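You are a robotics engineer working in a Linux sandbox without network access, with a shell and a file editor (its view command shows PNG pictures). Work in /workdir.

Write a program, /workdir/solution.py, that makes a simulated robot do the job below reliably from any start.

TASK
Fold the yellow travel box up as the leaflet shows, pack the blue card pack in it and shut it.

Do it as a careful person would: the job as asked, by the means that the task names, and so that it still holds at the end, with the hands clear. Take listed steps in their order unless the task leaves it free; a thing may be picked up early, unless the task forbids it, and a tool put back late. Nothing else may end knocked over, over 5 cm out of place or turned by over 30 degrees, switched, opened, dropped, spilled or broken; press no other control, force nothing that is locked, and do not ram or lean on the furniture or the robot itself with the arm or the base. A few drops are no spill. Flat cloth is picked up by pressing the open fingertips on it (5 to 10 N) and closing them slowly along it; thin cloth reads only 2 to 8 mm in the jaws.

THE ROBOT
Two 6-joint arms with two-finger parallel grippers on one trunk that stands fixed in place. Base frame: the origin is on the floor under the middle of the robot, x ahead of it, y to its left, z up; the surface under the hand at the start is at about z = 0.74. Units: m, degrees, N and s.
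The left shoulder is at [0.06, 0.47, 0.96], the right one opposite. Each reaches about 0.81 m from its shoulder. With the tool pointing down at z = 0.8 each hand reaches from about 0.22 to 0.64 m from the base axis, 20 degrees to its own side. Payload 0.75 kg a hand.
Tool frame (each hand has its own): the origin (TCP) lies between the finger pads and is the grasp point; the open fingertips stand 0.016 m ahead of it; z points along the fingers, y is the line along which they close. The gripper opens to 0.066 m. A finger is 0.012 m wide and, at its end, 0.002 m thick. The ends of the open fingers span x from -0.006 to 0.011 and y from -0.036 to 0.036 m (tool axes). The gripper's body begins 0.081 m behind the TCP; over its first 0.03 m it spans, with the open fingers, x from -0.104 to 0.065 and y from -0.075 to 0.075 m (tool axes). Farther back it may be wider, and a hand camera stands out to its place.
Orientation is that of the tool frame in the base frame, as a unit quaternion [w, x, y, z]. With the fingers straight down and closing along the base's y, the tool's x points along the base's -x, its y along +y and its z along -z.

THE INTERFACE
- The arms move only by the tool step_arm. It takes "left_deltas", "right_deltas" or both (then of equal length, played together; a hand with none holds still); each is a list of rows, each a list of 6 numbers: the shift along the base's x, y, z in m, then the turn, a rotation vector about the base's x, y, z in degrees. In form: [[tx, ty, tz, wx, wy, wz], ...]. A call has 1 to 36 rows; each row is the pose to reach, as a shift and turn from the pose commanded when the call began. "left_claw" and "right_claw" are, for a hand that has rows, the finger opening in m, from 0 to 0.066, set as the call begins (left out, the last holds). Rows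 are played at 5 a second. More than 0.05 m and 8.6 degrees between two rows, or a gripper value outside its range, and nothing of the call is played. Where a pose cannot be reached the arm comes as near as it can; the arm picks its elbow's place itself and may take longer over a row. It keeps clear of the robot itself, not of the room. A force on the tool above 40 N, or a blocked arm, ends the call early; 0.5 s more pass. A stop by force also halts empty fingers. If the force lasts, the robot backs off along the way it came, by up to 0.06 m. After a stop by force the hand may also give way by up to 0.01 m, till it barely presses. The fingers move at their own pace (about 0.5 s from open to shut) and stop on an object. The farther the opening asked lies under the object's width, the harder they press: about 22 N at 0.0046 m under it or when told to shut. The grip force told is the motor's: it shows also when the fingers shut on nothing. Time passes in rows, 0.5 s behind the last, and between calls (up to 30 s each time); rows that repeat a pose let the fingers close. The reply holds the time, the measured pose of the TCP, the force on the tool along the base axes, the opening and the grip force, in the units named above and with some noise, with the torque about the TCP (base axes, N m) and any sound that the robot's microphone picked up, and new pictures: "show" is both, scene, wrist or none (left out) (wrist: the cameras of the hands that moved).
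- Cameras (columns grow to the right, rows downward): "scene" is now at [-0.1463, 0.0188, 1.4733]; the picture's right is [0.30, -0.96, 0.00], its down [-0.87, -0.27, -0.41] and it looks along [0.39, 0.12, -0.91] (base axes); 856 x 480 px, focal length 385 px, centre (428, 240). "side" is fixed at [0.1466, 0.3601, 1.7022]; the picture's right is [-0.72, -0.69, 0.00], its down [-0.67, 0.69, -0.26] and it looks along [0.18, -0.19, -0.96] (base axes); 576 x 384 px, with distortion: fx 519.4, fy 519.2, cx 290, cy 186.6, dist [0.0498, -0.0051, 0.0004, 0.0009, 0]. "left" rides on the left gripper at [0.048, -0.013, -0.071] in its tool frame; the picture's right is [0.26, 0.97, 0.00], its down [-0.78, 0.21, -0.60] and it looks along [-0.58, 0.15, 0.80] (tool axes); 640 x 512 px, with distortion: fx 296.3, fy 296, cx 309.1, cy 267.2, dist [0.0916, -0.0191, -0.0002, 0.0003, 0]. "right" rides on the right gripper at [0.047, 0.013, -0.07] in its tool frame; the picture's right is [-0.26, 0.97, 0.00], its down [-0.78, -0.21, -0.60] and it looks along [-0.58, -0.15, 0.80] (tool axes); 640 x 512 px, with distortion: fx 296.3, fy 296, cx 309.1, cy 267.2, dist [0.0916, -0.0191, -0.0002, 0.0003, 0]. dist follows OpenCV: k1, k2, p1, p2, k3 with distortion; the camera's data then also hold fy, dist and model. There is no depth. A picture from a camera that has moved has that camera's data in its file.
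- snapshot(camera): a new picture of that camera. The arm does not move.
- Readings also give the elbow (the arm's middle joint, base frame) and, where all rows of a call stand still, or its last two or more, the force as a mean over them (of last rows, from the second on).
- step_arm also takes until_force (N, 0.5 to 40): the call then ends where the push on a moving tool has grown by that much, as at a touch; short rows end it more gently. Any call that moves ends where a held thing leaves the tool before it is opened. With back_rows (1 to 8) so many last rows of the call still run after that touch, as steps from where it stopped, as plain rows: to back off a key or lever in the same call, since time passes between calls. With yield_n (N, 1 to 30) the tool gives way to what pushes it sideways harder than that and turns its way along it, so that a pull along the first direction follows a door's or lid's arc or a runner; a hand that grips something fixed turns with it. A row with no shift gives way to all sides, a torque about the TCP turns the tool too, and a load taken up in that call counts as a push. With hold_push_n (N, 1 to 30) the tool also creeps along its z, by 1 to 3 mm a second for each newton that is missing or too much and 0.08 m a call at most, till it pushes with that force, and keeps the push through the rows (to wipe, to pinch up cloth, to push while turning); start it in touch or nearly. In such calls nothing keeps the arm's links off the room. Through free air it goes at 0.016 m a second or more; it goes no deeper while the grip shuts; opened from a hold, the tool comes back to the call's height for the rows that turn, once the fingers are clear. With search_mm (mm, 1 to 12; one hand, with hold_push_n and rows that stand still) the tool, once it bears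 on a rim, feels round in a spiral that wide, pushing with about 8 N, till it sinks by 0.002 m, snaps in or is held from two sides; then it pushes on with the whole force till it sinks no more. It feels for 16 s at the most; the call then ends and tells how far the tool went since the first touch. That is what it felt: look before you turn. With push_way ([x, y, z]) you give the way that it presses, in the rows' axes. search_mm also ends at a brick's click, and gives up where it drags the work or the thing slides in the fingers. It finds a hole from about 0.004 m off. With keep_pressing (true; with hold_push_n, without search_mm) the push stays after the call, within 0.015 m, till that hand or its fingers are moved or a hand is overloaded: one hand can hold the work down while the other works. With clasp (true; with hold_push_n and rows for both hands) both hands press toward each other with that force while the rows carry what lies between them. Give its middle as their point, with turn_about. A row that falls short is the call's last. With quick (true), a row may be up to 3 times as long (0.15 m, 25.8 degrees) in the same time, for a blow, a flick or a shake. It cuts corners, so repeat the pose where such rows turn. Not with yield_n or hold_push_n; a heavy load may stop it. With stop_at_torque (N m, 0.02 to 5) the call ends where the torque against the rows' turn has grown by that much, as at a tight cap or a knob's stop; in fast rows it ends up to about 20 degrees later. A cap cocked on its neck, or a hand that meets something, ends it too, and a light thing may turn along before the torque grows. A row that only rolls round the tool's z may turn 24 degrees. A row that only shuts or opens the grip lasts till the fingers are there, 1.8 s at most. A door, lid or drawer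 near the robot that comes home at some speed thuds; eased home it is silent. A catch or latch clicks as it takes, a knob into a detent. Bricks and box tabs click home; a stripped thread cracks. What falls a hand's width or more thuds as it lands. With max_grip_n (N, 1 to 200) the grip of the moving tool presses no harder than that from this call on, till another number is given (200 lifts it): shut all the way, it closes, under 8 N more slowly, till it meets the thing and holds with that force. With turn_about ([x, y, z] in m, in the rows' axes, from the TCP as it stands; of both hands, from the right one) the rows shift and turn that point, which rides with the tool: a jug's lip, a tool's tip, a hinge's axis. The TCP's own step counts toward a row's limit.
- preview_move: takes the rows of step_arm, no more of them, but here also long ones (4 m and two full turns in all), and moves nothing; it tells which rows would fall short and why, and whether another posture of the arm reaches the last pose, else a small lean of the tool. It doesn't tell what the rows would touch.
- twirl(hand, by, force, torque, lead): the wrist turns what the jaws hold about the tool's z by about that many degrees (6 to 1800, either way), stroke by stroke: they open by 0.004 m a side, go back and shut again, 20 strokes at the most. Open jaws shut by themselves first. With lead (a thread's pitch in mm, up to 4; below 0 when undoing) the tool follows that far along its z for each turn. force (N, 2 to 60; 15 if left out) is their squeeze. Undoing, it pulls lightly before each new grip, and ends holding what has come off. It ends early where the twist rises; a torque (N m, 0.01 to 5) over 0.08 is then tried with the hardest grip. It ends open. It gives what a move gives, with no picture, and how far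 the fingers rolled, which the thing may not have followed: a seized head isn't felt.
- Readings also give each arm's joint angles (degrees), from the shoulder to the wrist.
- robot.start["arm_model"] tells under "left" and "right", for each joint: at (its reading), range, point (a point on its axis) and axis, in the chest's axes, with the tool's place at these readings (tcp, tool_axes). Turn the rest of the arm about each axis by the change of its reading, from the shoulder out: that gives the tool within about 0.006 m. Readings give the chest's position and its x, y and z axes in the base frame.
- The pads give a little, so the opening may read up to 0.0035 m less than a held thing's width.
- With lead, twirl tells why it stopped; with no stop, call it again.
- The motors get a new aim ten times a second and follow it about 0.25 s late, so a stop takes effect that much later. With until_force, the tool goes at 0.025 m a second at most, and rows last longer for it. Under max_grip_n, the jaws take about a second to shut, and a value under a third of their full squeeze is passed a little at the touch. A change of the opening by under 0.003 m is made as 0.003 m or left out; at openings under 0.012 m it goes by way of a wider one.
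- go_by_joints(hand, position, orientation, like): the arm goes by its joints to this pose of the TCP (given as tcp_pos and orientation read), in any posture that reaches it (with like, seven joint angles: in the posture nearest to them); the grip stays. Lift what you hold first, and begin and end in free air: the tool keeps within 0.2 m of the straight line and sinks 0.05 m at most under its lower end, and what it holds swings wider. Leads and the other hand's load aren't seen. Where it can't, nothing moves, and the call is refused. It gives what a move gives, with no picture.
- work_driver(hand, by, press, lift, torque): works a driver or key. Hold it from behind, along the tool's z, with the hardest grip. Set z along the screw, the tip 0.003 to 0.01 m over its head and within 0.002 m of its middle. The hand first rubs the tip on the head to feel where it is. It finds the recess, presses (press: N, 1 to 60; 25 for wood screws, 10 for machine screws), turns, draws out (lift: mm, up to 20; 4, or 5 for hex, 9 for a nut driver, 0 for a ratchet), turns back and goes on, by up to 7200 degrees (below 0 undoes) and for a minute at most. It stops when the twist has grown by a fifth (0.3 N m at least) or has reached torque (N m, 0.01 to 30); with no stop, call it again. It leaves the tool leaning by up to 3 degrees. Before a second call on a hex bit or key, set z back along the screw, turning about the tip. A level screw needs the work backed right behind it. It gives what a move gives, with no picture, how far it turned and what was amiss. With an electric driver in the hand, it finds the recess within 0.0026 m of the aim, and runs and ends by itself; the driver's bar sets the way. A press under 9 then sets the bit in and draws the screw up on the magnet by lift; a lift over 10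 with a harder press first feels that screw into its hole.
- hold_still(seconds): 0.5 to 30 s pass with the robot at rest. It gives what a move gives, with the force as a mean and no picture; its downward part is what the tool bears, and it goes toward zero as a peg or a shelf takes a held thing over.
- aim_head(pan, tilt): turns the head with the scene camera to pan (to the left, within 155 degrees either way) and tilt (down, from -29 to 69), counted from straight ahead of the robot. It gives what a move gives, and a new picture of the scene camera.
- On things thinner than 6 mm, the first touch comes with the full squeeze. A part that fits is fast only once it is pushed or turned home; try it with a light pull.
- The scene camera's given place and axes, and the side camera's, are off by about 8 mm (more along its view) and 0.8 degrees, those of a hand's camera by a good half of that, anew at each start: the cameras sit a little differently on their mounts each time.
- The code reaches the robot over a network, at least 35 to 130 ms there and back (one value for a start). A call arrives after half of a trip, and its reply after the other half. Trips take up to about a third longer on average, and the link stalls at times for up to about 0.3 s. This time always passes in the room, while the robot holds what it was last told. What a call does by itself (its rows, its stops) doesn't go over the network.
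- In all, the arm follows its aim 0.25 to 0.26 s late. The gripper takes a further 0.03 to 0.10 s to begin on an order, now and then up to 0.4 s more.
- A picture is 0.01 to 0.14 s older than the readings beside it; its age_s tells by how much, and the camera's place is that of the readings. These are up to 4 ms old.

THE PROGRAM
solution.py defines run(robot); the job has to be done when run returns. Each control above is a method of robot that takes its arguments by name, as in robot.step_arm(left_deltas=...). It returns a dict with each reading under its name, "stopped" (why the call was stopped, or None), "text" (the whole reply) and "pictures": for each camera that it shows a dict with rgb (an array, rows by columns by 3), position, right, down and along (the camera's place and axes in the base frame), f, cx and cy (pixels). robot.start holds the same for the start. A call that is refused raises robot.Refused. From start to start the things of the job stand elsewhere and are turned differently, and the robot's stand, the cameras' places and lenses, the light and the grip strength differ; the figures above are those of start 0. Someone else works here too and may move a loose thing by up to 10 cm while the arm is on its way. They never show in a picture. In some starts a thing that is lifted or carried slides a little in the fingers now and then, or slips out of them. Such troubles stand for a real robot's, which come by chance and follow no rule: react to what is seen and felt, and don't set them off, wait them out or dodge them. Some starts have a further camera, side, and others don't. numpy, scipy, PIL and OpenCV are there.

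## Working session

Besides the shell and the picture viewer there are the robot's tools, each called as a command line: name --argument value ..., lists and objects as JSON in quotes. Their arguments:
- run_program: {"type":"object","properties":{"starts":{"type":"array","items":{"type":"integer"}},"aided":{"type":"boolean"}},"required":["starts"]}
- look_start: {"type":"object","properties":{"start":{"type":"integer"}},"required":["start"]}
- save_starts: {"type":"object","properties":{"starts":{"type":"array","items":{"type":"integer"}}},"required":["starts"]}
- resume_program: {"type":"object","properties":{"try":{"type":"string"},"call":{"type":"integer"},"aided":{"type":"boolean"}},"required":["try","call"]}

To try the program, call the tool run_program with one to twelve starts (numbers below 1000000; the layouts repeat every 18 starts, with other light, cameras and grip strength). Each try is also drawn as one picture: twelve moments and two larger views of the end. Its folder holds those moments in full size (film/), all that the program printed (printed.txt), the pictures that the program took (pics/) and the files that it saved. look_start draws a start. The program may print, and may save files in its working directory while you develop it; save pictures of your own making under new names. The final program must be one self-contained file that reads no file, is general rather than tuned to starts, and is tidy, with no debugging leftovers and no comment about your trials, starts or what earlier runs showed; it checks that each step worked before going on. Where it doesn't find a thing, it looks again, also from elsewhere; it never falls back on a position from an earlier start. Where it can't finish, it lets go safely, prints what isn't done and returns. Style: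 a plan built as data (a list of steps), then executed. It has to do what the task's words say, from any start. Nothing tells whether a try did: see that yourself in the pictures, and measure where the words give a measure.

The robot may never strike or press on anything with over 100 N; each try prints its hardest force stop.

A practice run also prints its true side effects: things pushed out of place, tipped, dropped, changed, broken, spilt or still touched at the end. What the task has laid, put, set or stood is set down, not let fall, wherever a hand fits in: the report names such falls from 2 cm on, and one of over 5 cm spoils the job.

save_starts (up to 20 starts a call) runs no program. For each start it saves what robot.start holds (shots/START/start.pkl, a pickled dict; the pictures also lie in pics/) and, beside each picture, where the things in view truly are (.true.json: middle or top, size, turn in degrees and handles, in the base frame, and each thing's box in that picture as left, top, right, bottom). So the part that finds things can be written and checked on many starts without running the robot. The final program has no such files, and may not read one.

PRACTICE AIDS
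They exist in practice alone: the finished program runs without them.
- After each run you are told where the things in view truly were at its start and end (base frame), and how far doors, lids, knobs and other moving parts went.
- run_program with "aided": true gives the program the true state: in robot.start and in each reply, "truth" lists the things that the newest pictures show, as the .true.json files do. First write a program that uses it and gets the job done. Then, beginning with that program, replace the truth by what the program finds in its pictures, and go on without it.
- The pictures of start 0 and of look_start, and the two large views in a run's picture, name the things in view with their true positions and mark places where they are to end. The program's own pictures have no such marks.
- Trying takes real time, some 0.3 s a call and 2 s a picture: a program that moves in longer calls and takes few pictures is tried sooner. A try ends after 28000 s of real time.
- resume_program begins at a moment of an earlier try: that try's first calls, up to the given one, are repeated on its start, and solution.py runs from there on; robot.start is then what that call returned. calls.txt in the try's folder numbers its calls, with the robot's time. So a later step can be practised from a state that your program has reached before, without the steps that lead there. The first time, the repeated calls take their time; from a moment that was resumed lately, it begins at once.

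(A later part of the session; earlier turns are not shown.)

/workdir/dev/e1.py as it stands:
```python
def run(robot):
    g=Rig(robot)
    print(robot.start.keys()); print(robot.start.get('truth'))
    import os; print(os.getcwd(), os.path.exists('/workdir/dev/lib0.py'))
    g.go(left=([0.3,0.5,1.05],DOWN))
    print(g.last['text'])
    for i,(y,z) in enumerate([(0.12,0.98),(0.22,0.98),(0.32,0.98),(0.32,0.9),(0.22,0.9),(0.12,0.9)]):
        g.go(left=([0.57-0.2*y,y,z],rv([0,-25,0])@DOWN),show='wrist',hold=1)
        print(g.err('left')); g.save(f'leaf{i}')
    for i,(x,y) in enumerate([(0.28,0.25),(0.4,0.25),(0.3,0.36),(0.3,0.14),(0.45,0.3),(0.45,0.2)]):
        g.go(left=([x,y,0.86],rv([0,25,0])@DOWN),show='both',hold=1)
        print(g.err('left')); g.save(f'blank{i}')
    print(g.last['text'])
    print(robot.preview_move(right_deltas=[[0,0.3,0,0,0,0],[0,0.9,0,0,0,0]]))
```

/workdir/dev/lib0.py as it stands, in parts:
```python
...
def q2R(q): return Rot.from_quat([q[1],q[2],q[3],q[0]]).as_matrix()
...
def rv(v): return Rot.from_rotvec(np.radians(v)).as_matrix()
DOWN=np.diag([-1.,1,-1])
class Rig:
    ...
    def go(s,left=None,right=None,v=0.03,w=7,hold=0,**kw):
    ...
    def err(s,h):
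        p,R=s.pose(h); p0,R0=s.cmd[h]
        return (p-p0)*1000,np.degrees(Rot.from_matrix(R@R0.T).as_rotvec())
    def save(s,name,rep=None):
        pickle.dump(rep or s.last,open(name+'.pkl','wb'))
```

View /workdir/pics/t.png

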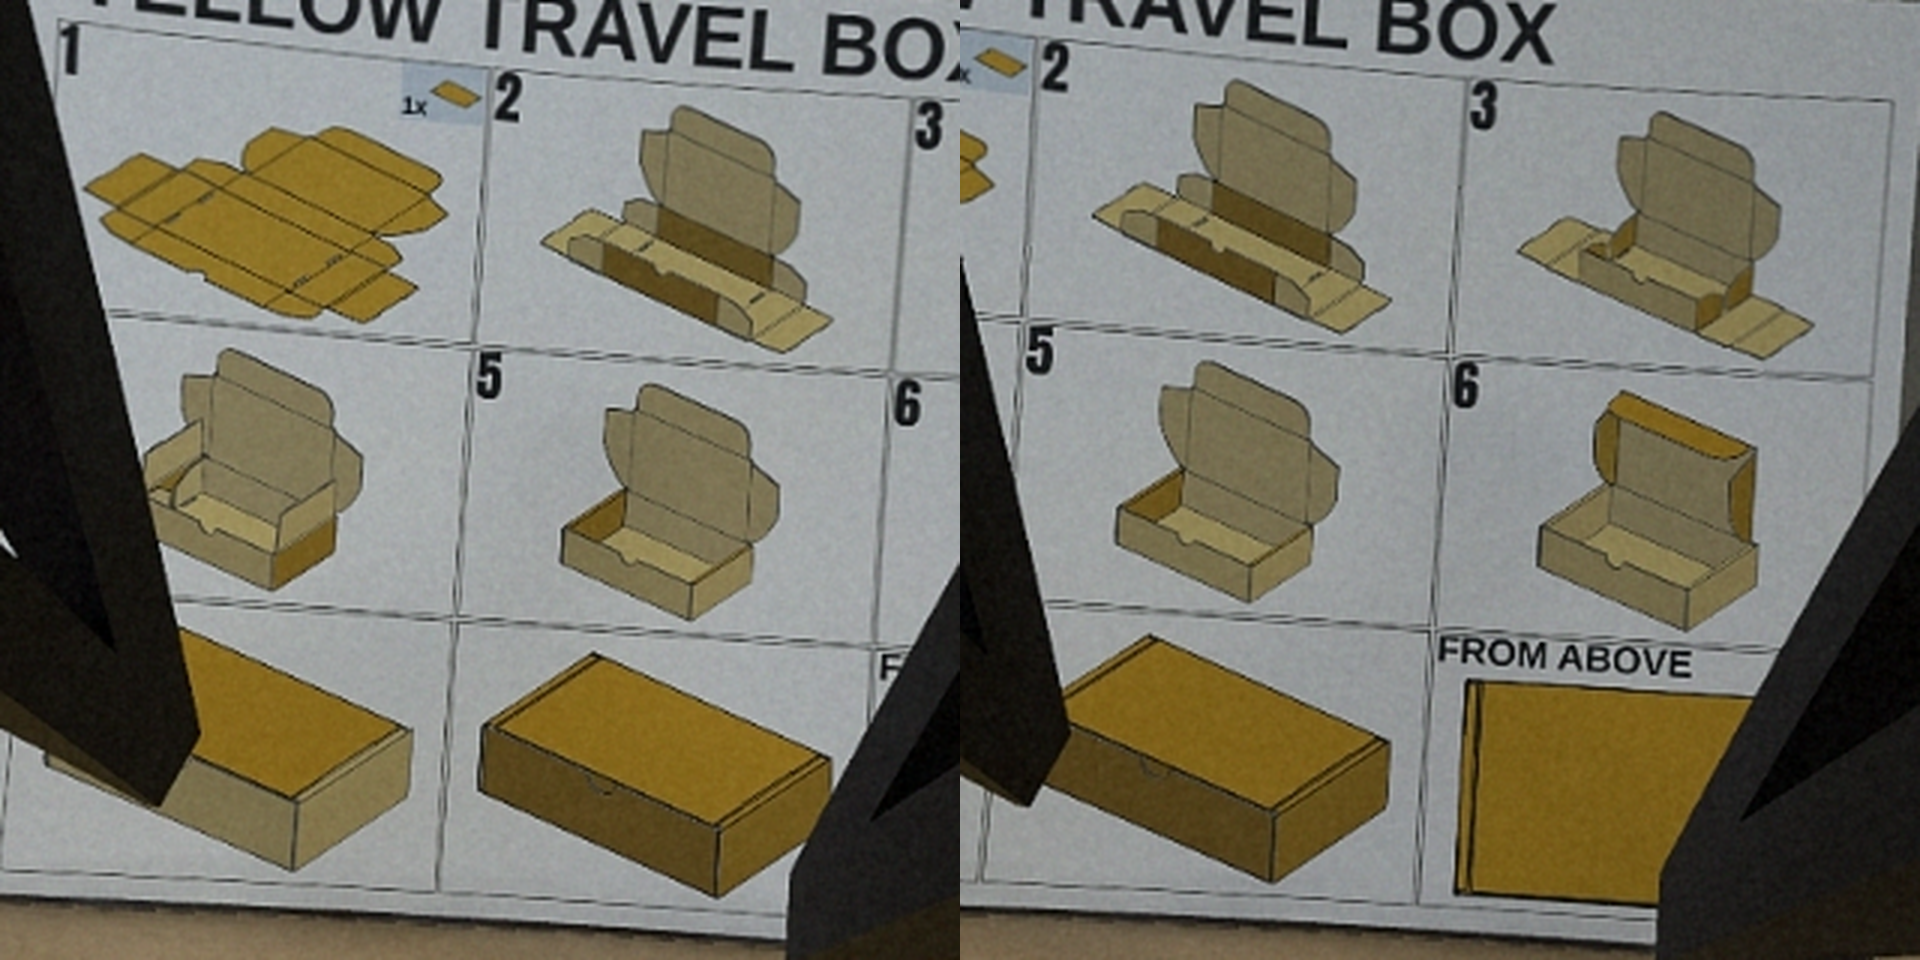

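View /workdir/runs/002_start12/film.png

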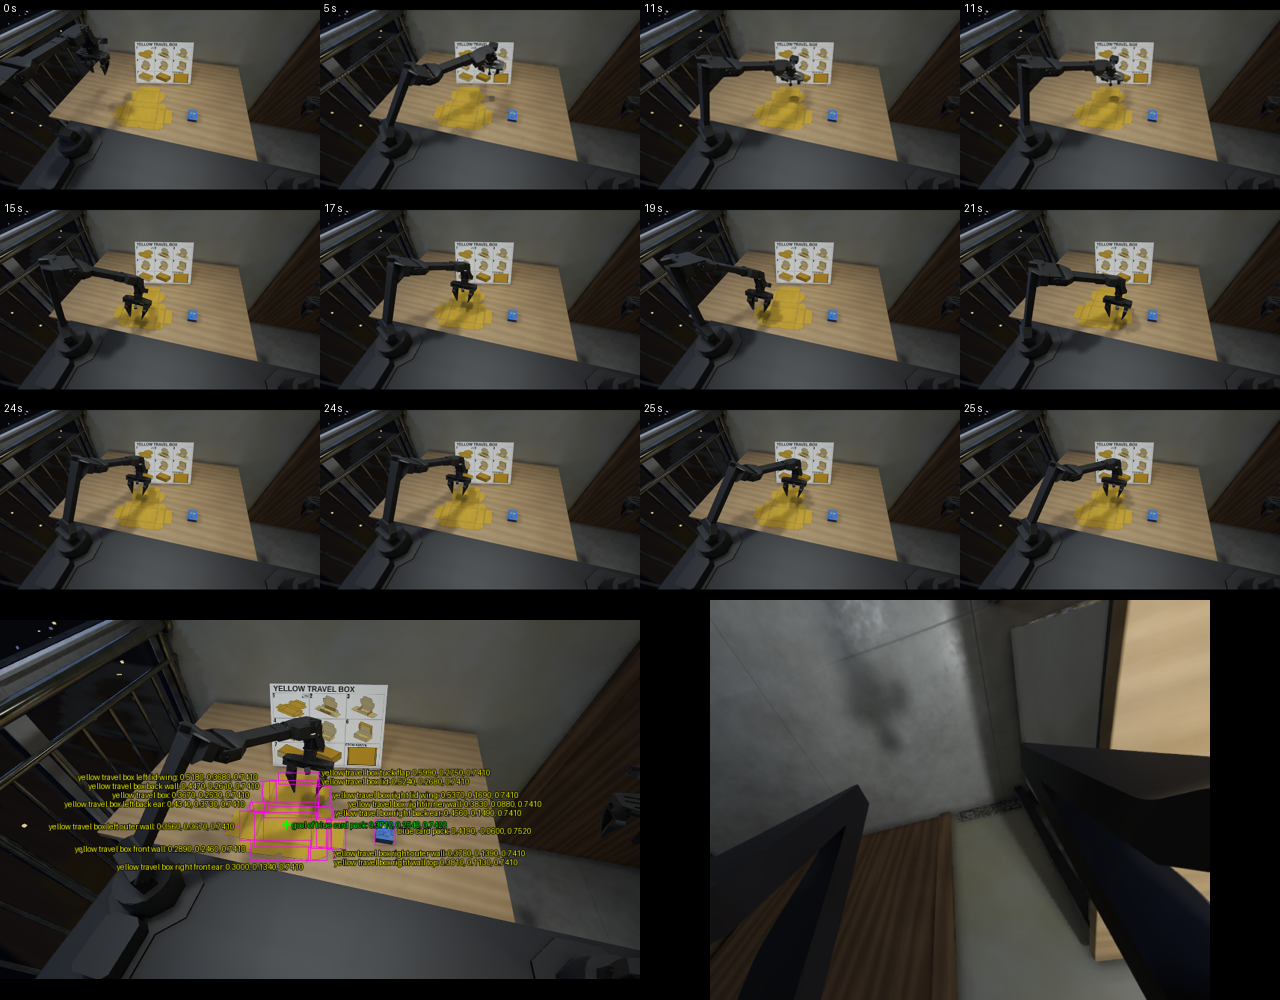

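```bash
cd /workdir && cat > dev/ortho.py <<'E'
import pickle,numpy as np,cv2,sys
def proj(c,P):
    d=P-c['position']; x=d@c['right'];y=d@c['down'];z=d@c['along']
    x=x/z;y=y/z
    if 'dist' in c:
        k1,k2,p1,p2,k3=c['dist'];r=x*x+y*y;s=1+k1*r+k2*r*r
        x,y=x*s+2*p1*x*y+p2*(r+2*x*x),y*s+p1*(r+2*y*y)+2*p2*x*y
    return np.stack([c['f']*x+c['cx'],c.get('fy',c['f'])*y+c['cy']],-1)
if __name__=='__main__':
    c0=np.array([0.367,0.253,0.742]);a=np.radians(5.75);u=np.array([np.cos(a),np.sin(a),0]);v=np.array([-np.sin(a),np.cos(a),0])
    U,V=np.meshgrid(np.arange(280,-130,-0.66),np.arange(210,-210,-0.66),indexing='ij')
    P=c0+U[...,None]*u/1000+V[...,None]*v/1000
    out=[]
    for i in range(6):
        c=pickle.load(open(f'runs/002_start12/blank{i}.pkl','rb'))['pictures']['left']
        m=proj(c,P).astype(np.float32)
        im=cv2.remap(c['rgb'],m[...,0],m[...,1],cv2.INTER_CUBIC)
        for uu in(-56,56,103,212.6): cv2.line(im,(0,int((280-uu)/.66)),(2000,int((280-uu)/.66)),(255,0,0),1)
        for vv in(90.6,-90.6): cv2.line(im,(int((210-vv)/.66),0),(int((210-vv)/.66),2000),(255,0,0),1)
        out.append(im)
    cv2.imwrite('pics/t.png',np.vstack([np.hstack(out[:3]),np.hstack(out[3:])])[...,::-1])
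E
python3 dev/ortho.py
```

```text
(no output)
```

View /workdir/pics/t.png

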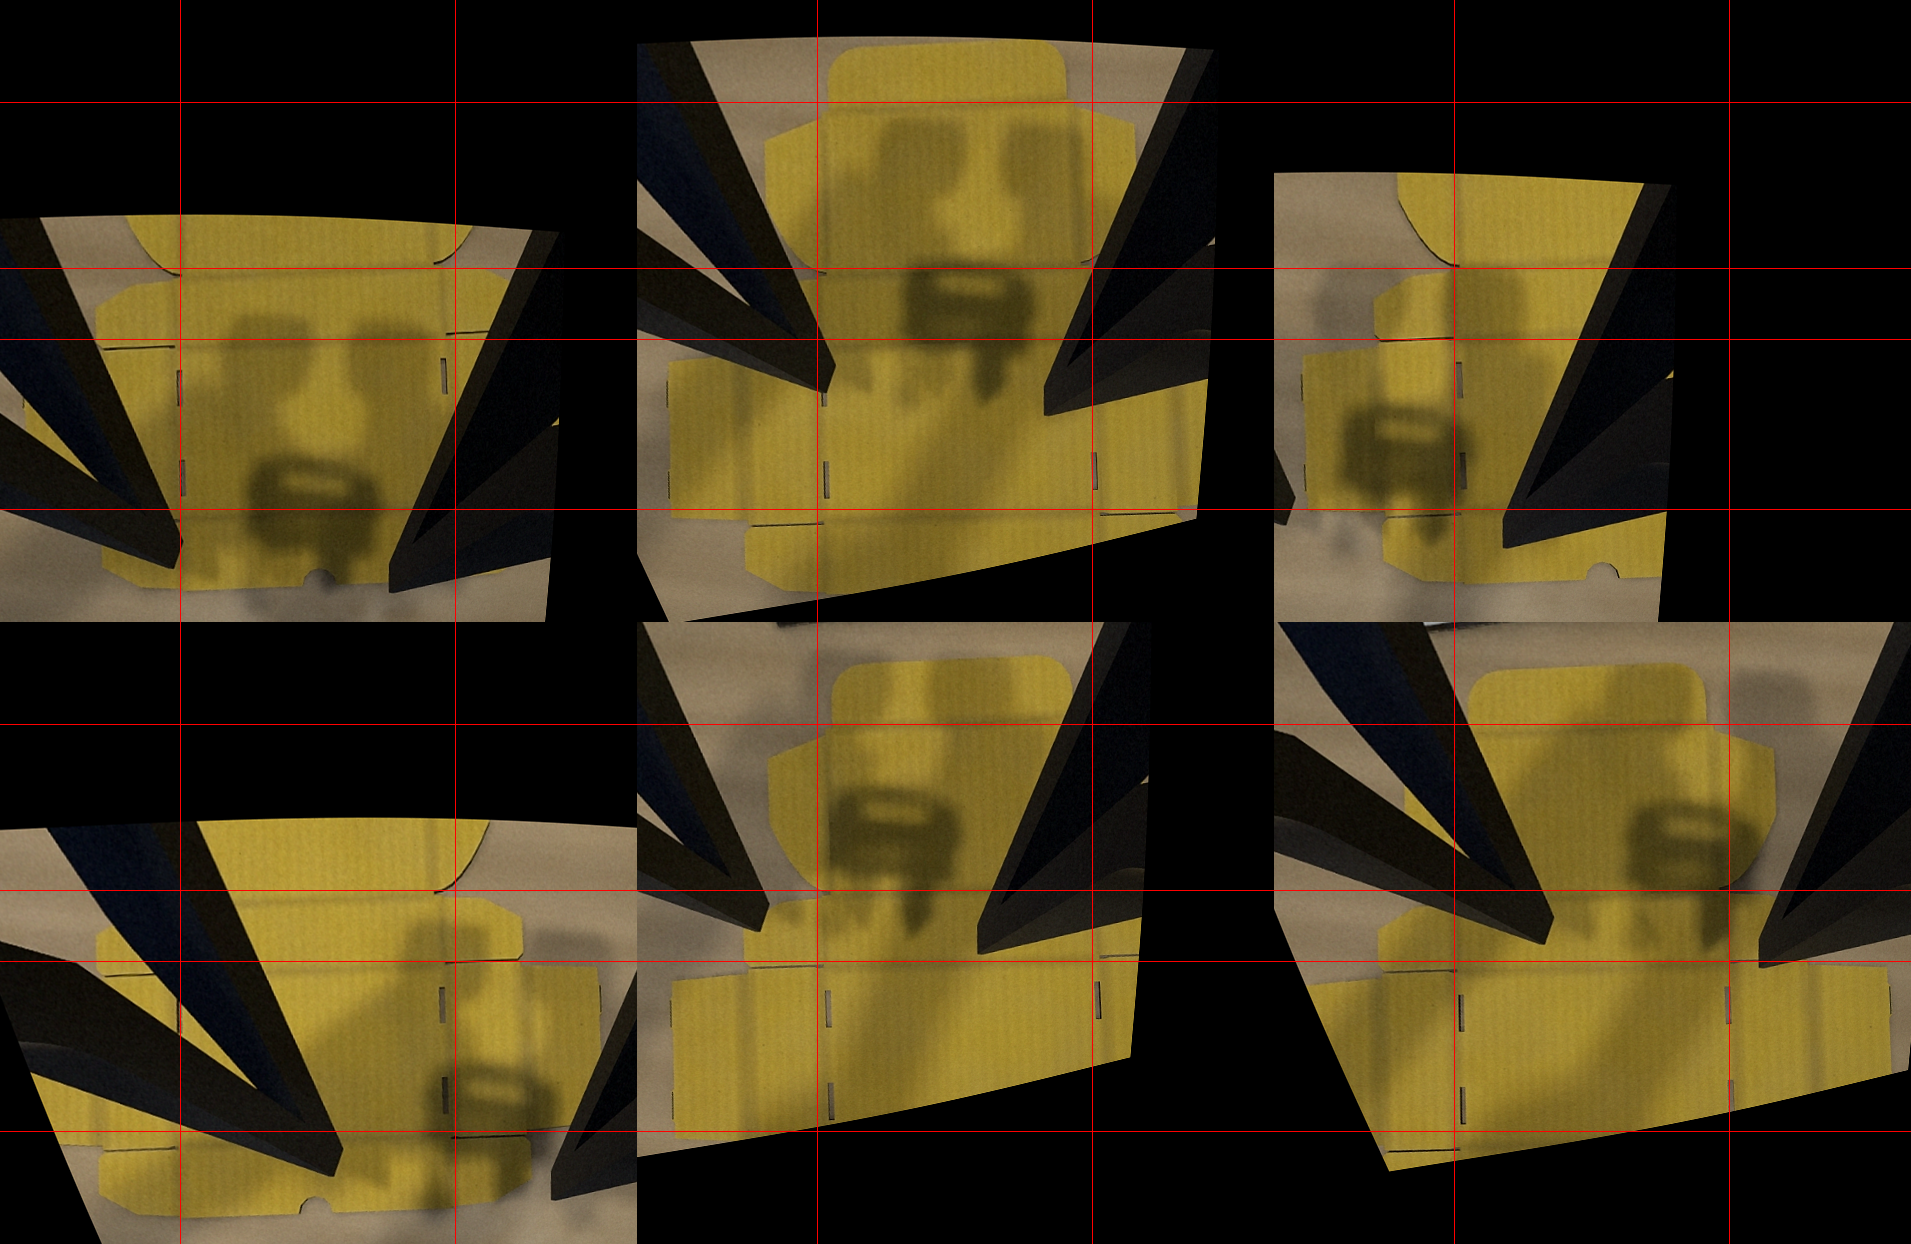

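```bash
cd /workdir && cat > dev/flatfit.py <<'E'
import pickle,numpy as np,cv2,sys
from scipy.spatial.transform import Rotation as Rot
from scipy.ndimage import map_coordinates
sys.path.insert(0,'/workdir/dev')
def pj(c,d):
    x=d[...,0]/d[...,2];y=d[...,1]/d[...,2]
    if 'dist' in c:
        k1,k2,p1,p2,k3=c['dist'];r=np.minimum(x*x+y*y,3);s=1+k1*r+k2*r*r
        x,y=x*s+2*p1*x*y+p2*(r+2*x*x),y*s+p1*(r+2*y*y)+2*p2*x*y
    return np.stack([c['f']*x+c['cx'],c.get('fy',c['f'])*y+c['cy']],-1)
half=[(-92,0),(-93.5,5.5),(-97.5,9.5),(-103,11),(-103,88),(-102,115),(-89,138),(-60,138),(-57,135),None,(-52,143),(-52,188),(52,188),(52,143),None,(57,135),(60,138),(89,138),(102,115),(102,98),None,(106,92),(115,103),(130,113),(160,120),(197,120),(210,83),None,(214,79),(235,79),(245,76),(252,69),(254.5,59),(254.5,0)]
def samples(half,step=3):
    P=[];N=[]
    for a,b in zip(half[:-1],half[1:]):
        if a is None or b is None: continue
        a=np.array(a,float);b=np.array(b,float);L=np.linalg.norm(b-a);t=(b-a)/L;n=np.array([-t[1],t[0]])
        k=max(1,int(L/step))
        for s in (np.arange(k)+.5)/k:
            p=a+(b-a)*s
            P+= [p,p*[1,-1]];N+=[n,n*[1,-1]]
    z=np.zeros((len(P),1))
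    return np.hstack([P,z])/1000,np.hstack([N,z])
def yel(rgb):
    f=cv2.GaussianBlur(rgb.astype(np.float32),(0,0),0.7)
    return (f[...,1]-f[...,2])/(f[...,1]+f[...,2]+1),f[...,0]
def fit(c,R,p,half=half,th=0.0017,rs=(20,12,8,5,3,3,3)):
    P,N=samples(half);Y,G=yel(c['rgb']);H,W=Y.shape
    for r in rs:
        cam=lambda X,R=R,p=p:(X-p)@R
        Q=P.copy(); Q[:,2]=np.where(((p-P)*N).sum(1)>0,-th,0)
        a=pj(c,cam(Q));t=pj(c,cam(Q+np.cross(N,[0,0,1e-4])))-a;t/=np.linalg.norm(t,axis=1)[:,None]
        n=t[:,::-1]*[1,-1];n*=np.sign(((pj(c,cam(Q+N*1e-4))-a)*n).sum(1))[:,None]
        s=np.arange(-r-3,r+3.1,.5);S=a[:,None]+n[:,None]*s[:,None]
        y=map_coordinates(Y,[S[...,1],S[...,0]],order=1,cval=np.nan);g=map_coordinates(G,[S[...,1],S[...,0]],order=1,cval=0)
        sc=np.nan_to_num(y[:,:-8]-y[:,8:])*(np.minimum(g[:,:-12],g[:,12:]).min(1)>-1)[:,None]
        sc*=(g[:,8:]>50)&(g[:,:-8]>50)
        i=sc.argmax(1);k=np.arange(len(i));ok=(sc[k,i]>.18)&(cam(Q)[:,2]>.02)
        w=y[k[:,None],i[:,None]+np.arange(9)];fr=np.clip((w-w[:,-1:])/(w[:,:1]-w[:,-1:]+1e-9),0,1)
        d=s[i]+(fr.sum(1)-.5)*.5;ok&=np.isfinite(d)&(g[k[:,None],np.minimum(i[:,None]+np.arange(4,14),len(s)-1)].min(1)>25)
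        J=[]
        for j in range(6):
            e=np.zeros(6);e[j]=1e-5
            J.append(((pj(c,cam(Q,Rot.from_rotvec(e[3:]).as_matrix()@R,p+e[:3]))-a)*n).sum(1)/1e-5)
        J=np.array(J).T[ok];dd=d[ok];x=np.zeros(6);pr=np.diag([1/.02]*3+[1/.1]*3)
        for it in range(6):
            res=dd-J@x;ww=1/(1+(res/max(.7,r/(2+it)))**2)
            x=np.linalg.solve(J.T@(J*ww[:,None])+pr@pr,J.T@(dd*ww))
        R=Rot.from_rotvec(x[3:]).as_matrix()@R;p=p+x[:3]
    return R,p,ok.sum(),np.median(abs(res))
def boxframe(c0,yawdeg):
    return Rot.from_euler('z',yawdeg,degrees=True).as_matrix(),np.array([c0[0],c0[1],0.7418])
def camin(c,B):
    return B[0].T@np.array([c['right'],c['down'],c['along']]).T,B[0].T@(c['position']-B[1])
if __name__=='__main__':
    B=boxframe([0.367,0.253],5.75)
    U,V=np.meshgrid(np.arange(265,-112,-0.25),np.arange(200,-10,-0.25),indexing='ij')
    P=np.stack([U,V,0*U],-1)/1000;acc=0;ws=0
    for i in range(6):
        c=pickle.load(open(f'runs/002_start12/blank{i}.pkl','rb'))['pictures']['left']
        R0,p0=camin(c,B);R,p,n,e=fit(c,R0,p0)
        print(n,round(e,2),((p-p0)*1000).round(1),np.degrees(Rot.from_matrix(R@R0.T).as_rotvec()).round(2))
        for sg in(1,-1):
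            m=pj(c,(P*[1,sg,1]-p)@R).astype(np.float32)
            im=cv2.remap(c['rgb'],m[...,0],m[...,1],cv2.INTER_CUBIC).astype(np.float32)
            w=cv2.erode((cv2.GaussianBlur(im[...,0],(0,0),5)>50).astype(np.float32),np.ones((31,31)))/np.linalg.norm(P*[1,sg,1]-p,axis=2)**4
            acc=acc+im*w[...,None];ws=ws+w[...,None]
    im=np.clip(acc/(ws+1e-9)*1.4,0,255).astype(np.uint8)
    for uu in range(-110,261,10):
        y=int((265-uu)*4);cv2.line(im,(0,y),(12,y),(255,255,255),1);cv2.putText(im,str(uu),(14,y+4),0,.4,(255,255,255))
        for vv in range(0,200,10): im[y,int((200-vv)*4)]=(0,0,255);im[y,int((200-vv)*4)+1]=(0,0,255)
    for vv in range(0,200,20): cv2.putText(im,str(vv),(int((200-vv)*4)-10,15),0,.4,(255,255,255))
    Pp,_=samples(half,1.5)
    for q in Pp:
        if q[1]>=0: cv2.circle(im,(int(round((200-q[1]*1000)*4)),int(round((265-q[0]*1000)*4))),0,(255,0,0),1)
    cv2.imwrite('pics/t.png',im[...,::-1])
E
python3 dev/flatfit.py
```

```text
134 0.54 [-3.8 -2.2 -6.3] [ 0.57 -1.86 -2.42]
202 1.09 [ 2.  -3.5 -2.9] [ 0.75 -0.38 -1.57]
163 0.66 [  3.2 -10.8  -4.3] [ 3.31  0.46 -2.41]
207 1.36 [-2.   1.6 -5. ] [-0.22 -1.22 -2.15]
185 0.84 [ 1.1 -3.5 -4.4] [ 1.2  -0.52 -1.8 ]
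190 0.91 [-2.   3.9 -5.2] [-0.25 -1.36 -1.76]
```

View /workdir/pics/t.png

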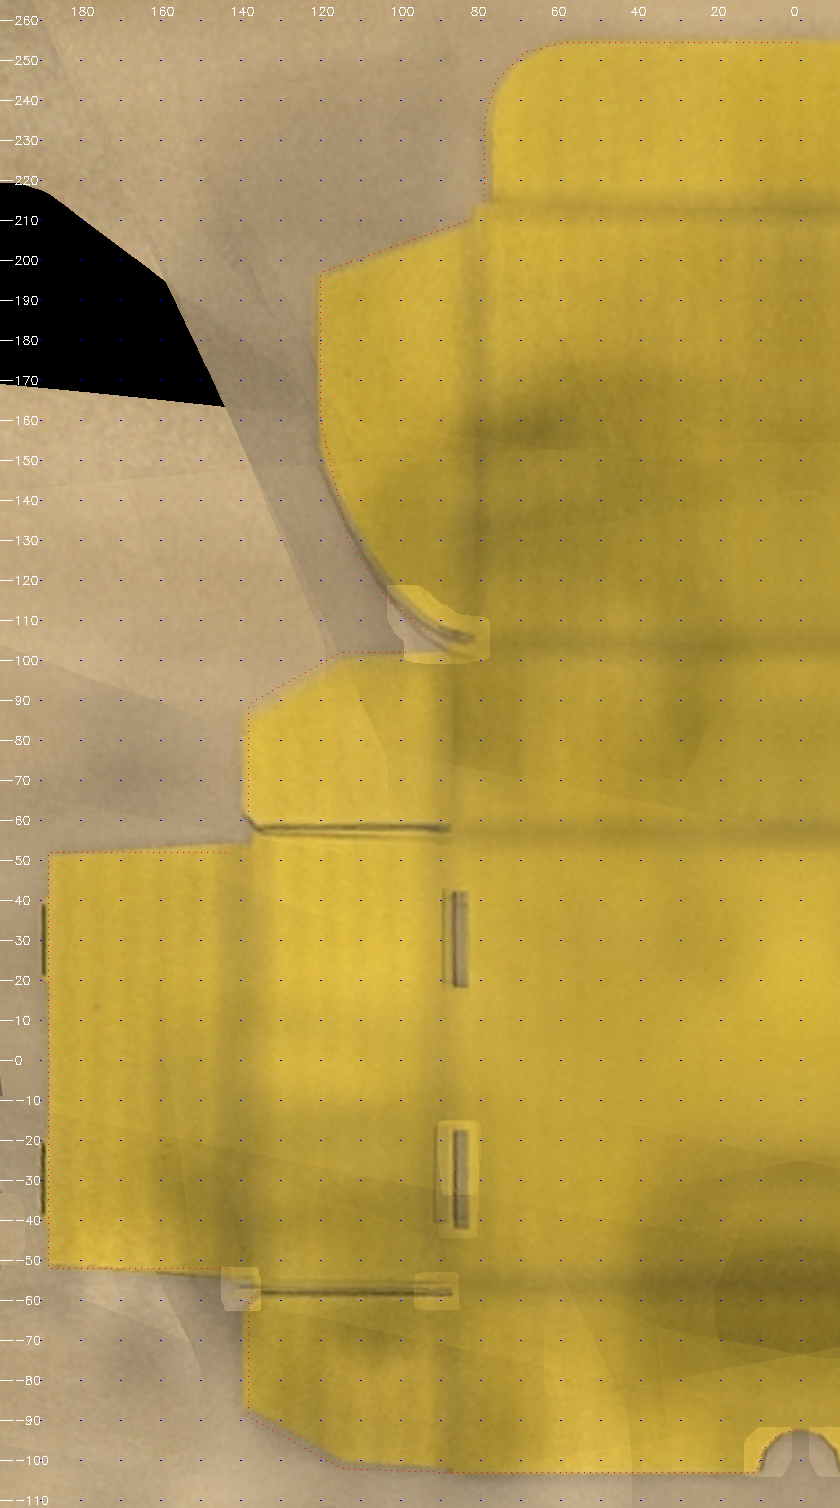

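```bash
cd /workdir && cat > dev/e2.py <<'E'
def camtool(h,pos,along,up):
    sg=1 if h=='left' else -1
    Rc=np.array([[.26*sg,.97,0],[-.78,.21*sg,-.6],[-.58,.15*sg,.8]]).T
    u,_,vt=np.linalg.svd(Rc);Rc=u@vt
    a=np.array(along,float);a/=np.linalg.norm(a);d=np.array(up,float);d-=a*(d@a);d/=np.linalg.norm(d)
    R=np.array([np.cross(d,a),d,a]).T@Rc.T
    return np.array(pos)-R@[.0475,-.013*sg,-.0705],R
def run(robot):
    g=Rig(robot)
    g.go(left=([0.33,0.3,1.0],DOWN),right=([0.35,-0.1,0.95],DOWN))
    g.go(left=camtool('left',[0.35,0.11,0.985],[0,-1,0],[0,0,1]))
    k=0
    for yaw,o in((0,.066),(90,.066),(90,0),(45,0),(0,0)):
        g.go(right=([0.35,-0.1,0.95],rv([0,0,yaw])@DOWN),right_claw=o,hold=4)
        r=robot.snapshot(camera='left');g.save(f'fing{k}',r);k+=1
    g.go(left=([0.33,0.35,1.0],DOWN),right=([0.33,-0.35,1.0],DOWN))
    rng=np.random.default_rng(0)
    for h,sg in(('left',1),('right',-1)):
        for k in range(22):
            p=np.array([0.31,0.012,0.82])+rng.uniform(-1,1,3)*[.05,.08,.02]
            R=rv([-sg*rng.uniform(0,40),rng.uniform(-10,20),0])@rv([0,0,-sg*(k*6-20)+rng.uniform(-10,10)])@DOWN
            g.go(**{h:(p,R),h+'_claw':[0.066,0.04,0.02,0.0][k%4]},hold=2,show='wrist')
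            g.last['cmd']=g.cmd[h];g.save(f'{h}{k}')
            print(h,k,*g.err(h),g.last[h+'_contact_force'])
        g.go(**{h:([0.33,0.35*sg,1.0],DOWN)})
E
cat dev/lib0.py dev/e2.py > solution.py
```

```text
(no output)
```

run_program --starts '[9,27]'

```text
start 9: the program ran to its end; ended at 114 s after 59 calls; force stops 0; side effects: none; picture: runs/003_start9/film.png
truly, at the start (base frame, m): yellow travel box middle [0.285, 0.012, 0.741], turned -73.0 degrees; blue card pack middle [0.357, -0.223, 0.752], turned -120.0 degrees; yellow travel box inside top [0.289, 0.013, 0.742], turned -73.0 degrees; yellow travel box left back ear middle [0.326, 0.143, 0.741], turned to 0.0 degrees (shut 90.0, open 0.0); yellow travel box right inner wall middle [0.334, -0.146, 0.741], turned to 0.0 degrees (shut 90.0, open 0.0); yellow travel box back wall middle [0.361, 0.036, 0.741], turned to -0.0 degrees (shut 90.0, open 0.0); yellow travel box left lid wing middle [0.408, 0.155, 0.741], turned to 0.0 degrees (shut 90.0, open 0.0); yellow travel box left outer wall middle [0.251, 0.121, 0.741], turned to -0.0 degrees (shut 90.0, open 0.0); yellow travel box left wall top middle [0.243, 0.146, 0.741], turned to 0.0 degrees (shut 90.0, open 0.0); yellow travel box right wall top middle [0.327, -0.122, 0.741], turned to 0.0 degrees (shut 90.0, open 0.0); yellow travel box lid middle [0.436, 0.059, 0.741], turned to -0.0 degrees (shut 90.0, open 0.0); yellow travel box left inner wall middle [0.236, 0.17, 0.741], turned to 0.0 degrees (shut 90.0, open 0.0); yellow travel box right outer wall middle [0.319, -0.097, 0.741], turned to -0.0 degrees (shut 90.0, open 0.0); yellow travel box right front ear middle [0.244, -0.119, 0.741], turned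 to -0.0 degrees (shut 90.0, open 0.0); yellow travel box left front ear middle [0.177, 0.096, 0.741], turned to -0.0 degrees (shut 90.0, open 0.0); yellow travel box right back ear middle [0.393, -0.072, 0.741], turned to 0.0 degrees (shut 90.0, open 0.0)
truly, at the end (base frame, m): yellow travel box middle [0.285, 0.012, 0.741], turned -73.0 degrees; blue card pack middle [0.357, -0.223, 0.752], turned -120.0 degrees; yellow travel box inside top [0.289, 0.013, 0.742], turned -73.0 degrees; yellow travel box right inner wall middle [0.334, -0.146, 0.741], turned to 0.0 degrees (shut 90.0, open 0.0); yellow travel box left inner wall middle [0.236, 0.17, 0.741], turned to 0.0 degrees (shut 90.0, open 0.0); yellow travel box left back ear middle [0.326, 0.143, 0.741], turned to 0.0 degrees (shut 90.0, open 0.0); yellow travel box right wall top middle [0.327, -0.122, 0.741], turned to 0.0 degrees (shut 90.0, open 0.0); yellow travel box left lid wing middle [0.408, 0.155, 0.741], turned to 0.0 degrees (shut 90.0, open 0.0); yellow travel box left wall top middle [0.243, 0.146, 0.741], turned to 0.0 degrees (shut 90.0, open 0.0); yellow travel box right front ear middle [0.244, -0.119, 0.741], turned to -0.0 degrees (shut 90.0, open 0.0); yellow travel box right outer wall middle [0.319, -0.097, 0.741], turned to -0.0 degrees (shut 90.0, open 0.0); yellow travel box left outer wall middle [0.251, 0.121, 0.741], turned to -0.0 degrees (shut 90.0, open 0.0); yellow travel box right back ear middle [0.393, -0.072, 0.741], turned to 0.0 degrees (shut 90.0, open 0.0); yellow travel box left front ear middle [0.177, 0.096, 0.741], turned to -0.0 degrees (shut 90.0, open 0.0); yellow travel box lid middle [0.436, 0.059, 0.741], turned to -0.0 degrees (shut 90.0, open 0.0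); yellow travel box back wall middle [0.361, 0.036, 0.741], turned to -0.0 degrees (shut 90.0, open 0.0)
truly, parts that move: yellow travel box left back ear turns from 90 (shut) to 0 (open) degrees: 0 at the start, 0 to 0 on the way, 0 at the end; yellow travel box right inner wall turns from 90 (shut) to 0 (open) degrees: 0 at the start, 0 to 0 on the way, 0 at the end; yellow travel box back wall turns from 90 (shut) to 0 (open) degrees: -0 at the start, -0 to -0 on the way, -0 at the end; yellow travel box left lid wing turns from 90 (shut) to 0 (open) degrees: 0 at the start, 0 to 0 on the way, 0 at the end; yellow travel box left outer wall turns from 90 (shut) to 0 (open) degrees: -0 at the start, -0 to -0 on the way, -0 at the end; yellow travel box left wall top turns from 90 (shut) to 0 (open) degrees: 0 at the start, 0 to 0 on the way, 0 at the end; yellow travel box right wall top turns from 90 (shut) to 0 (open) degrees: 0 at the start, 0 to 0 on the way, 0 at the end; yellow travel box lid turns from 90 (shut) to 0 (open) degrees: -0 at the start, -0 to -0 on the way, -0 at the end
7  6.8655 -3.8958] [-0.5479  2.2196 -0.1095] [2.5, -3.2, -1.5]
left 13 [-2.3944  9.7928 -0.9092] [-0.8251  1.9216  0.2685] [-2.5, 4.1, 1.1]
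left 14 [-0.9656  7.4826 -4.0457] [-0.0752  1.9949 -0.9437] [1.9, -1.5, -2.0]
left 15 [-5.3424  6.2318  2.0117] [-1.0185  1.658  -0.9469] [-3.7, 1.9, 1.2]
left 16 [-0.6764  7.4794 -1.9974] [ 0.1201  2.9193 -1.2102] [2.4, -2.0, -1.5]
left 17 [-6.3881  7.3352  0.9548] [-0.5506  2.5503 -1.5058] [-2.4, 1.6, 0.2]
left 18 [-2.0511  9.479   1.9251] [ 0.4327  2.7916 -0.3989] [-3.1, 4.4, 0.2]
left 19 [-4.9951  7.2586 -0.6642] [ 0.9725  2.8787 -0.0304] [-3.4, 4.0, 0.2]
left 20 [-1.731   8.5522 -8.6425] [ 1.7008  3.3386 -0.7459] [2.6, -2.9, -1.3]
left 21 [-4.6118  7.6609 -1.7822] [ 0.952   2.7946 -1.0862] [-3.6, 4.3, 1.8]
right 0 [-0.6711 -4.9762 -4.4368] [-0.9788 -0.4488 -0.2641] [-2.7, -4.1, 0.5]
right 1 [ -3.2078  -3.5047 -14.0045] [-1.6509  0.477  -0.7646] [3.1, 3.7, -0.8]
right 2 [-1.551  -1.6934 -1.9227] [-0.0149 -0.1868 -0.4432] [0.0, -0.3, 0.9]
right 3 [  0.1045  -4.8074 -10.6452] [-0.8817  0.459  -0.7881] [3.1, 3.1, -2.3]
right 4 [-3.8801 -2.9907 -2.5911] [-0.2259 -0.1186  0.2719] [-2.6, -2.2, 0.5]
right 5 [-0.085  -4.734  -5.5276] [-0.5893  0.2698 -0.5921] [-2.4, -4.8, 0.7]
right 6 [ -3.4307  -3.213  -12.9718] [-0.8936  0.8711 -0.2211] [2.3, 3.0, -2.9]
right 7 [-5.5098 -1.5737 -5.0156] [-0.2368  0.3842  0.1184] [-4.0, -3.6, 1.4]
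right 8 [ -4.8701  -1.6435 -12.2499] [-0.4288  0.6934  0.1878] [3.2, 2.5, -1.7]
right 9 [-2.2557 -5.0409 -5.456 ] [-0.2259  0.4308 -0.0116] [-1.7, -4.9, 0.5]
right 10 [-3.0435 -2.1297 -9.5777] [-0.6963  1.0311  0.2778] [2.1, 2.0, -1.4]
right 11 [-4.4266 -3.3792 -5.4873] [-0.0147  0.5655  0.3979] [-3.4, -4.2, 1.1]
right 12 [ -0.8688  -4.6583 -16.3969] [-0.9135  1.4366 -0.3906] [3.2, 5.6, -1.4]
right 13 [  0.5773  -4.8907 -11.3158] [-0.5492  1.0657 -0.3608] [1.2, 3.6, -1.8]
right 14 [-2.6523 -4.1681 -4.6049] [-0.2857  0.8122 -0.1903] [-3.0, -2.2, 1.4]
right 15 [ 0.3437 -2.8522 -6.5542] [-0.2365  1.2807 -0.1576] [1.6, 4.1, -1.5]
right 16 [-5.2733 -2.9828 -3.6352] [-0.2972  1.4807  0.0668] [-3.0, -3.0, 0.8]
right 17 [-0.2745 -3.1014 -5.0894] [-0.5527  1.2923 -0.0263] [1.1, 1.0, -0.1]
right 18 [ 1.1057 -6.6831 -5.6367] [-0.4019  1.2077  0.0346] [-1.9, -5.8, 1.0]
right 19 [ -3.4121  -5.3905 -18.0108] [-1.2927  1.9887  0.4397] [2.1, 4.2, -1.9]
right 20 [-4.1027 -2.2905 -4.9214] [-0.1529  1.368   0.3144] [-4.6, -6.2, -0.1]
right 21 [ -2.0419  -3.8647 -18.2679] [-1.5783  2.1525 -0.2748] [4.7, 6.8, -2.1]

start 27: the program ran to its end; ended at 115 s after 59 calls; force stops 0; side effects: none; picture: runs/003_start27/film.png
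truly, at the start (base frame, m): yellow travel box middle [0.285, 0.012, 0.741], turned -73.0 degrees; blue card pack middle [0.357, -0.223, 0.752], turned -120.0 degrees; yellow travel box inside top [0.289, 0.013, 0.742], turned -73.0 degrees; yellow travel box left back ear middle [0.326, 0.143, 0.741], turned to 0.0 degrees (shut 90.0, open 0.0); yellow travel box left lid wing middle [0.408, 0.155, 0.741], turned to 0.0 degrees (shut 90.0, open 0.0); yellow travel box back wall middle [0.361, 0.036, 0.741], turned to -0.0 degrees (shut 90.0, open 0.0); yellow travel box left outer wall middle [0.251, 0.121, 0.741], turned to -0.0 degrees (shut 90.0, open 0.0); yellow travel box left wall top middle [0.243, 0.146, 0.741], turned to 0.0 degrees (shut 90.0, open 0.0); yellow travel box left inner wall middle [0.236, 0.17, 0.741], turned to 0.0 degrees (shut 90.0, open 0.0); yellow travel box lid middle [0.436, 0.059, 0.741], turned to -0.0 degrees (shut 90.0, open 0.0); yellow travel box left front ear middle [0.177, 0.096, 0.741], turned to -0.0 degrees (shut 90.0, open 0.0); yellow travel box tuck flap middle [0.508, 0.081, 0.741], turned to 0.0 degrees (shut 90.0, open 0.0); yellow travel box front wall middle [0.209, -0.012, 0.741], turned to 0.0 degrees (shut 90.0, open 0.0); yellow travel box right back ear middle [0.393, -0.072, 0.741], turned to 0.0 degrees (shut 90.0, open 0.0); yellow travel box right lid wing middle [0.468, -0.035, 0.741], turned to 0.0 degrees (shut 90.0, open 0.0); yellow travel box right inner wall middle [0.334, -0.146, 0.741], turned to 0.0 degrees (shut 90.0, open 0.0)
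truly, at the end (base frame, m): yellow travel box middle [0.285, 0.012, 0.741], turned -73.0 degrees; blue card pack middle [0.357, -0.223, 0.752], turned -120.0 degrees; yellow travel box inside top [0.289, 0.013, 0.742], turned -73.0 degrees; yellow travel box right inner wall middle [0.334, -0.146, 0.741], turned to 0.0 degrees (shut 90.0, open 0.0); yellow travel box left inner wall middle [0.236, 0.17, 0.741], turned to 0.0 degrees (shut 90.0, open 0.0); yellow travel box left back ear middle [0.326, 0.143, 0.741], turned to 0.0 degrees (shut 90.0, open 0.0); yellow travel box left lid wing middle [0.408, 0.155, 0.741], turned to 0.0 degrees (shut 90.0, open 0.0); yellow travel box right wall top middle [0.327, -0.122, 0.741], turned to 0.0 degrees (shut 90.0, open 0.0); yellow travel box left wall top middle [0.243, 0.146, 0.741], turned to 0.0 degrees (shut 90.0, open 0.0); yellow travel box right front ear middle [0.244, -0.119, 0.741], turned to -0.0 degrees (shut 90.0, open 0.0); yellow travel box right outer wall middle [0.319, -0.097, 0.741], turned to -0.0 degrees (shut 90.0, open 0.0); yellow travel box left outer wall middle [0.251, 0.121, 0.741], turned to -0.0 degrees (shut 90.0, open 0.0); yellow travel box right back ear middle [0.393, -0.072, 0.741], turned to 0.0 degrees (shut 90.0, open 0.0); yellow travel box left front ear middle [0.177, 0.096, 0.741], turned to -0.0 degrees (shut 90.0, open 0.0); yellow travel box lid middle [0.436, 0.059, 0.741], turned to -0.0 degrees (shut 90.0, open 0.0); yellow travel box back wall middle [0.361, 0.036, 0.741], turned to -0.0 degrees (shut 90.0, open 0.0)
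truly, parts that move: yellow travel box left back ear turns from 90 (shut) to 0 (open) degrees: 0 at the start, 0 to 0 on the way, 0 at the end; yellow travel box left lid wing turns from 90 (shut) to 0 (open) degrees: 0 at the start, 0 to 0 on the way, 0 at the end; yellow travel box back wall turns from 90 (shut) to 0 (open) degrees: -0 at the start, -0 to -0 on the way, -0 at the end; yellow travel box left outer wall turns from 90 (shut) to 0 (open) degrees: -0 at the start, -0 to -0 on the way, -0 at the end; yellow travel box left wall top turns from 90 (shut) to 0 (open) degrees: 0 at the start, 0 to 0 on the way, 0 at the end; yellow travel box left inner wall turns from 90 (shut) to 0 (open) degrees: 0 at the start, 0 to 0 on the way, 0 at the end; yellow travel box lid turns from 90 (shut) to 0 (open) degrees: -0 at the start, -0 to -0 on the way, -0 at the end; yellow travel box left front ear turns from 90 (shut) to 0 (open) degrees: -0 at the start, -0 to -0 on the way, -0 at the end
2 [-4.3377  6.4655 -3.3958] [-0.7814  2.2646 -0.3571] [2.7, -3.1, -2.2]
left 13 [-2.4944  9.9928 -0.0092] [-0.7543  2.2876 -0.3205] [-1.8, 2.2, 0.8]
left 14 [-0.5656  7.2826 -3.8457] [-0.4803  2.1857 -1.0921] [2.0, -2.4, -1.2]
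left 15 [-4.7424  6.1318  1.9117] [-1.2814  1.9136 -1.0423] [-3.1, 1.5, 1.5]
left 16 [-1.2764  6.3794 -3.7974] [ 0.2403  2.9091 -0.9653] [2.8, -2.7, -1.5]
left 17 [-4.6881  7.8352  0.4548] [-0.4605  2.4836 -1.4959] [-1.6, 1.9, 0.1]
left 18 [-1.1511  9.079   0.4251] [ 0.6205  2.9442 -0.257 ] [-1.2, 3.6, 0.7]
left 19 [-3.3951  6.3586 -2.7642] [ 1.293   3.1643 -0.3328] [-2.3, 4.1, 0.5]
left 20 [-1.131   7.9522 -8.9425] [ 1.8658  3.2869 -0.8962] [2.8, -3.7, -1.0]
left 21 [-6.5118  6.8609 -1.1822] [ 0.9849  3.095  -1.2803] [-3.9, 4.8, 1.1]
right 0 [-0.5711 -6.1762 -3.6368] [-0.9753 -0.4792 -0.1357] [-3.1, -4.2, 0.4]
right 1 [ -3.2078  -5.7047 -13.0045] [-1.5239  0.307  -0.586 ] [3.6, 3.6, -1.7]
right 2 [-1.351  -1.8934  0.8773] [-0.0261 -0.3092 -0.8375] [0.6, 0.2, 1.8]
right 3 [-1.5955 -4.4074 -9.3452] [-0.9962  0.1564 -0.5074] [1.7, 2.3, -1.6]
right 4 [-3.2801 -5.9907 -1.6911] [-0.2233 -0.2332  0.2695] [-2.3, -3.3, 0.0]
right 5 [-1.085  -7.134  -6.7276] [-0.3298  0.0787 -0.6083] [-2.6, -6.0, 0.4]
right 6 [ -5.1307  -4.113  -11.9718] [-0.6146  0.7486 -0.497 ] [2.1, 2.8, -2.0]
right 7 [-6.7098 -3.0737 -4.8156] [ 0.0756  0.4763 -0.2584] [-2.4, -4.1, -0.1]
right 8 [ -6.1701  -1.7435 -11.1499] [-0.2374  0.8714  0.0945] [3.0, 3.0, -2.1]
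right 9 [-3.3557 -6.8409 -5.456 ] [-0.2277  0.3267  0.4837] [-2.7, -4.0, 0.8]
right 10 [ -2.7435  -3.4297 -10.0777] [-0.2831  0.9367  0.3399] [1.9, 3.0, -1.3]
right 11 [-4.8266 -2.8792 -5.9873] [-0.0829  0.4197  0.3945] [-4.0, -5.3, -0.6]
right 12 [ -0.6688  -4.1583 -16.1969] [-0.5604  1.5049 -0.5054] [3.7, 5.8, -1.2]
right 13 [ 0.1773 -6.0907 -9.9158] [-0.6728  1.2392 -0.219 ] [1.7, 2.9, -1.5]
right 14 [-2.8523 -5.1681 -2.5049] [-0.0304  0.6318  0.3141] [-2.2, -2.8, 1.2]
right 15 [-1.1563 -5.9522 -5.3542] [-0.2892  1.3187  0.115 ] [1.2, 0.5, -1.0]
right 16 [-5.7733 -4.2828 -1.6352] [0.0217 1.4572 0.0483] [-3.7, -3.1, 0.2]
right 17 [ 0.5255 -1.7014 -0.7894] [0.3097 1.0446 0.2919] [0.1, 0.2, 0.8]
right 18 [ 0.5057 -4.9831 -5.0367] [-0.4221  1.393  -0.0969] [-3.0, -5.2, 1.3]
right 19 [ -4.5121  -5.3905 -17.2108] [-1.0372  1.9366  0.3364] [2.4, 4.3, -1.5]
right 20 [-4.3027 -1.9905 -5.0214] [-0.2132  1.5804  0.5203] [-5.1, -6.0, -0.2]
right 21 [ -2.1419  -4.0647 -17.0679] [-1.256   2.3402 -0.2038] [4.8, 7.4, -1.4]
```

```bash
cd /workdir && cat > dev/fv.py <<'E'
import pickle,numpy as np,cv2,sys
sys.path.insert(0,'dev')
from ortho import proj
from lib0 import q2R
out=[]
for k,ax in((0,1),(1,0),(2,0),(4,1)):
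    d=pickle.load(open(f'runs/003_start9/fing{k}.pkl','rb'));c=d['pictures']['left']
    p=np.array(d['right_tcp_pos']);R=q2R(d['right_orientation'])
    # plane facing the camera
    ax=int(np.argmax(abs(R[0,:2])))
    Z,X=np.meshgrid(np.arange(-150,30,.25),np.arange(-115,115,.25),indexing='ij')
    P=p+(Z[...,None]*R[:,2]+X[...,None]*R[:,ax])/1000
    m=proj(c,P).astype(np.float32);im=cv2.remap(c['rgb'],m[...,0],m[...,1],cv2.INTER_CUBIC)
    im=(255*(im/255.)**.5).astype(np.uint8)
    for z in range(-150,30,10):
        cv2.putText(im,str(z),(0,(z+150)*4+4),0,.4,(255,255,0))
        for x in range(-110,115,10): cv2.circle(im,((x+115)*4,(z+150)*4),1,(255,0,0) if x and z else (0,255,0),-1)
    for x in range(-100,115,20): cv2.putText(im,str(x),((x+115)*4-10,715),0,.4,(255,255,0))
    cv2.putText(im,'xy'[ax]+' open %s'%d['right_grip_width'],(60,20),0,.7,(255,255,0))
    out.append(im)
cv2.imwrite('pics/t.png',np.vstack([np.hstack(out[:2]),np.hstack(out[2:])])[...,::-1])
E
python3 dev/fv.py
```

```text
Traceback (most recent call last):
  File "/workdir/dev/fv.py", line 8, in <module>
    p=np.array(d['right_tcp_pos']);R=q2R(d['right_orientation'])
               ~^^^^^^^^^^^^^^^^^
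KeyError: 'right_tcp_pos'
```

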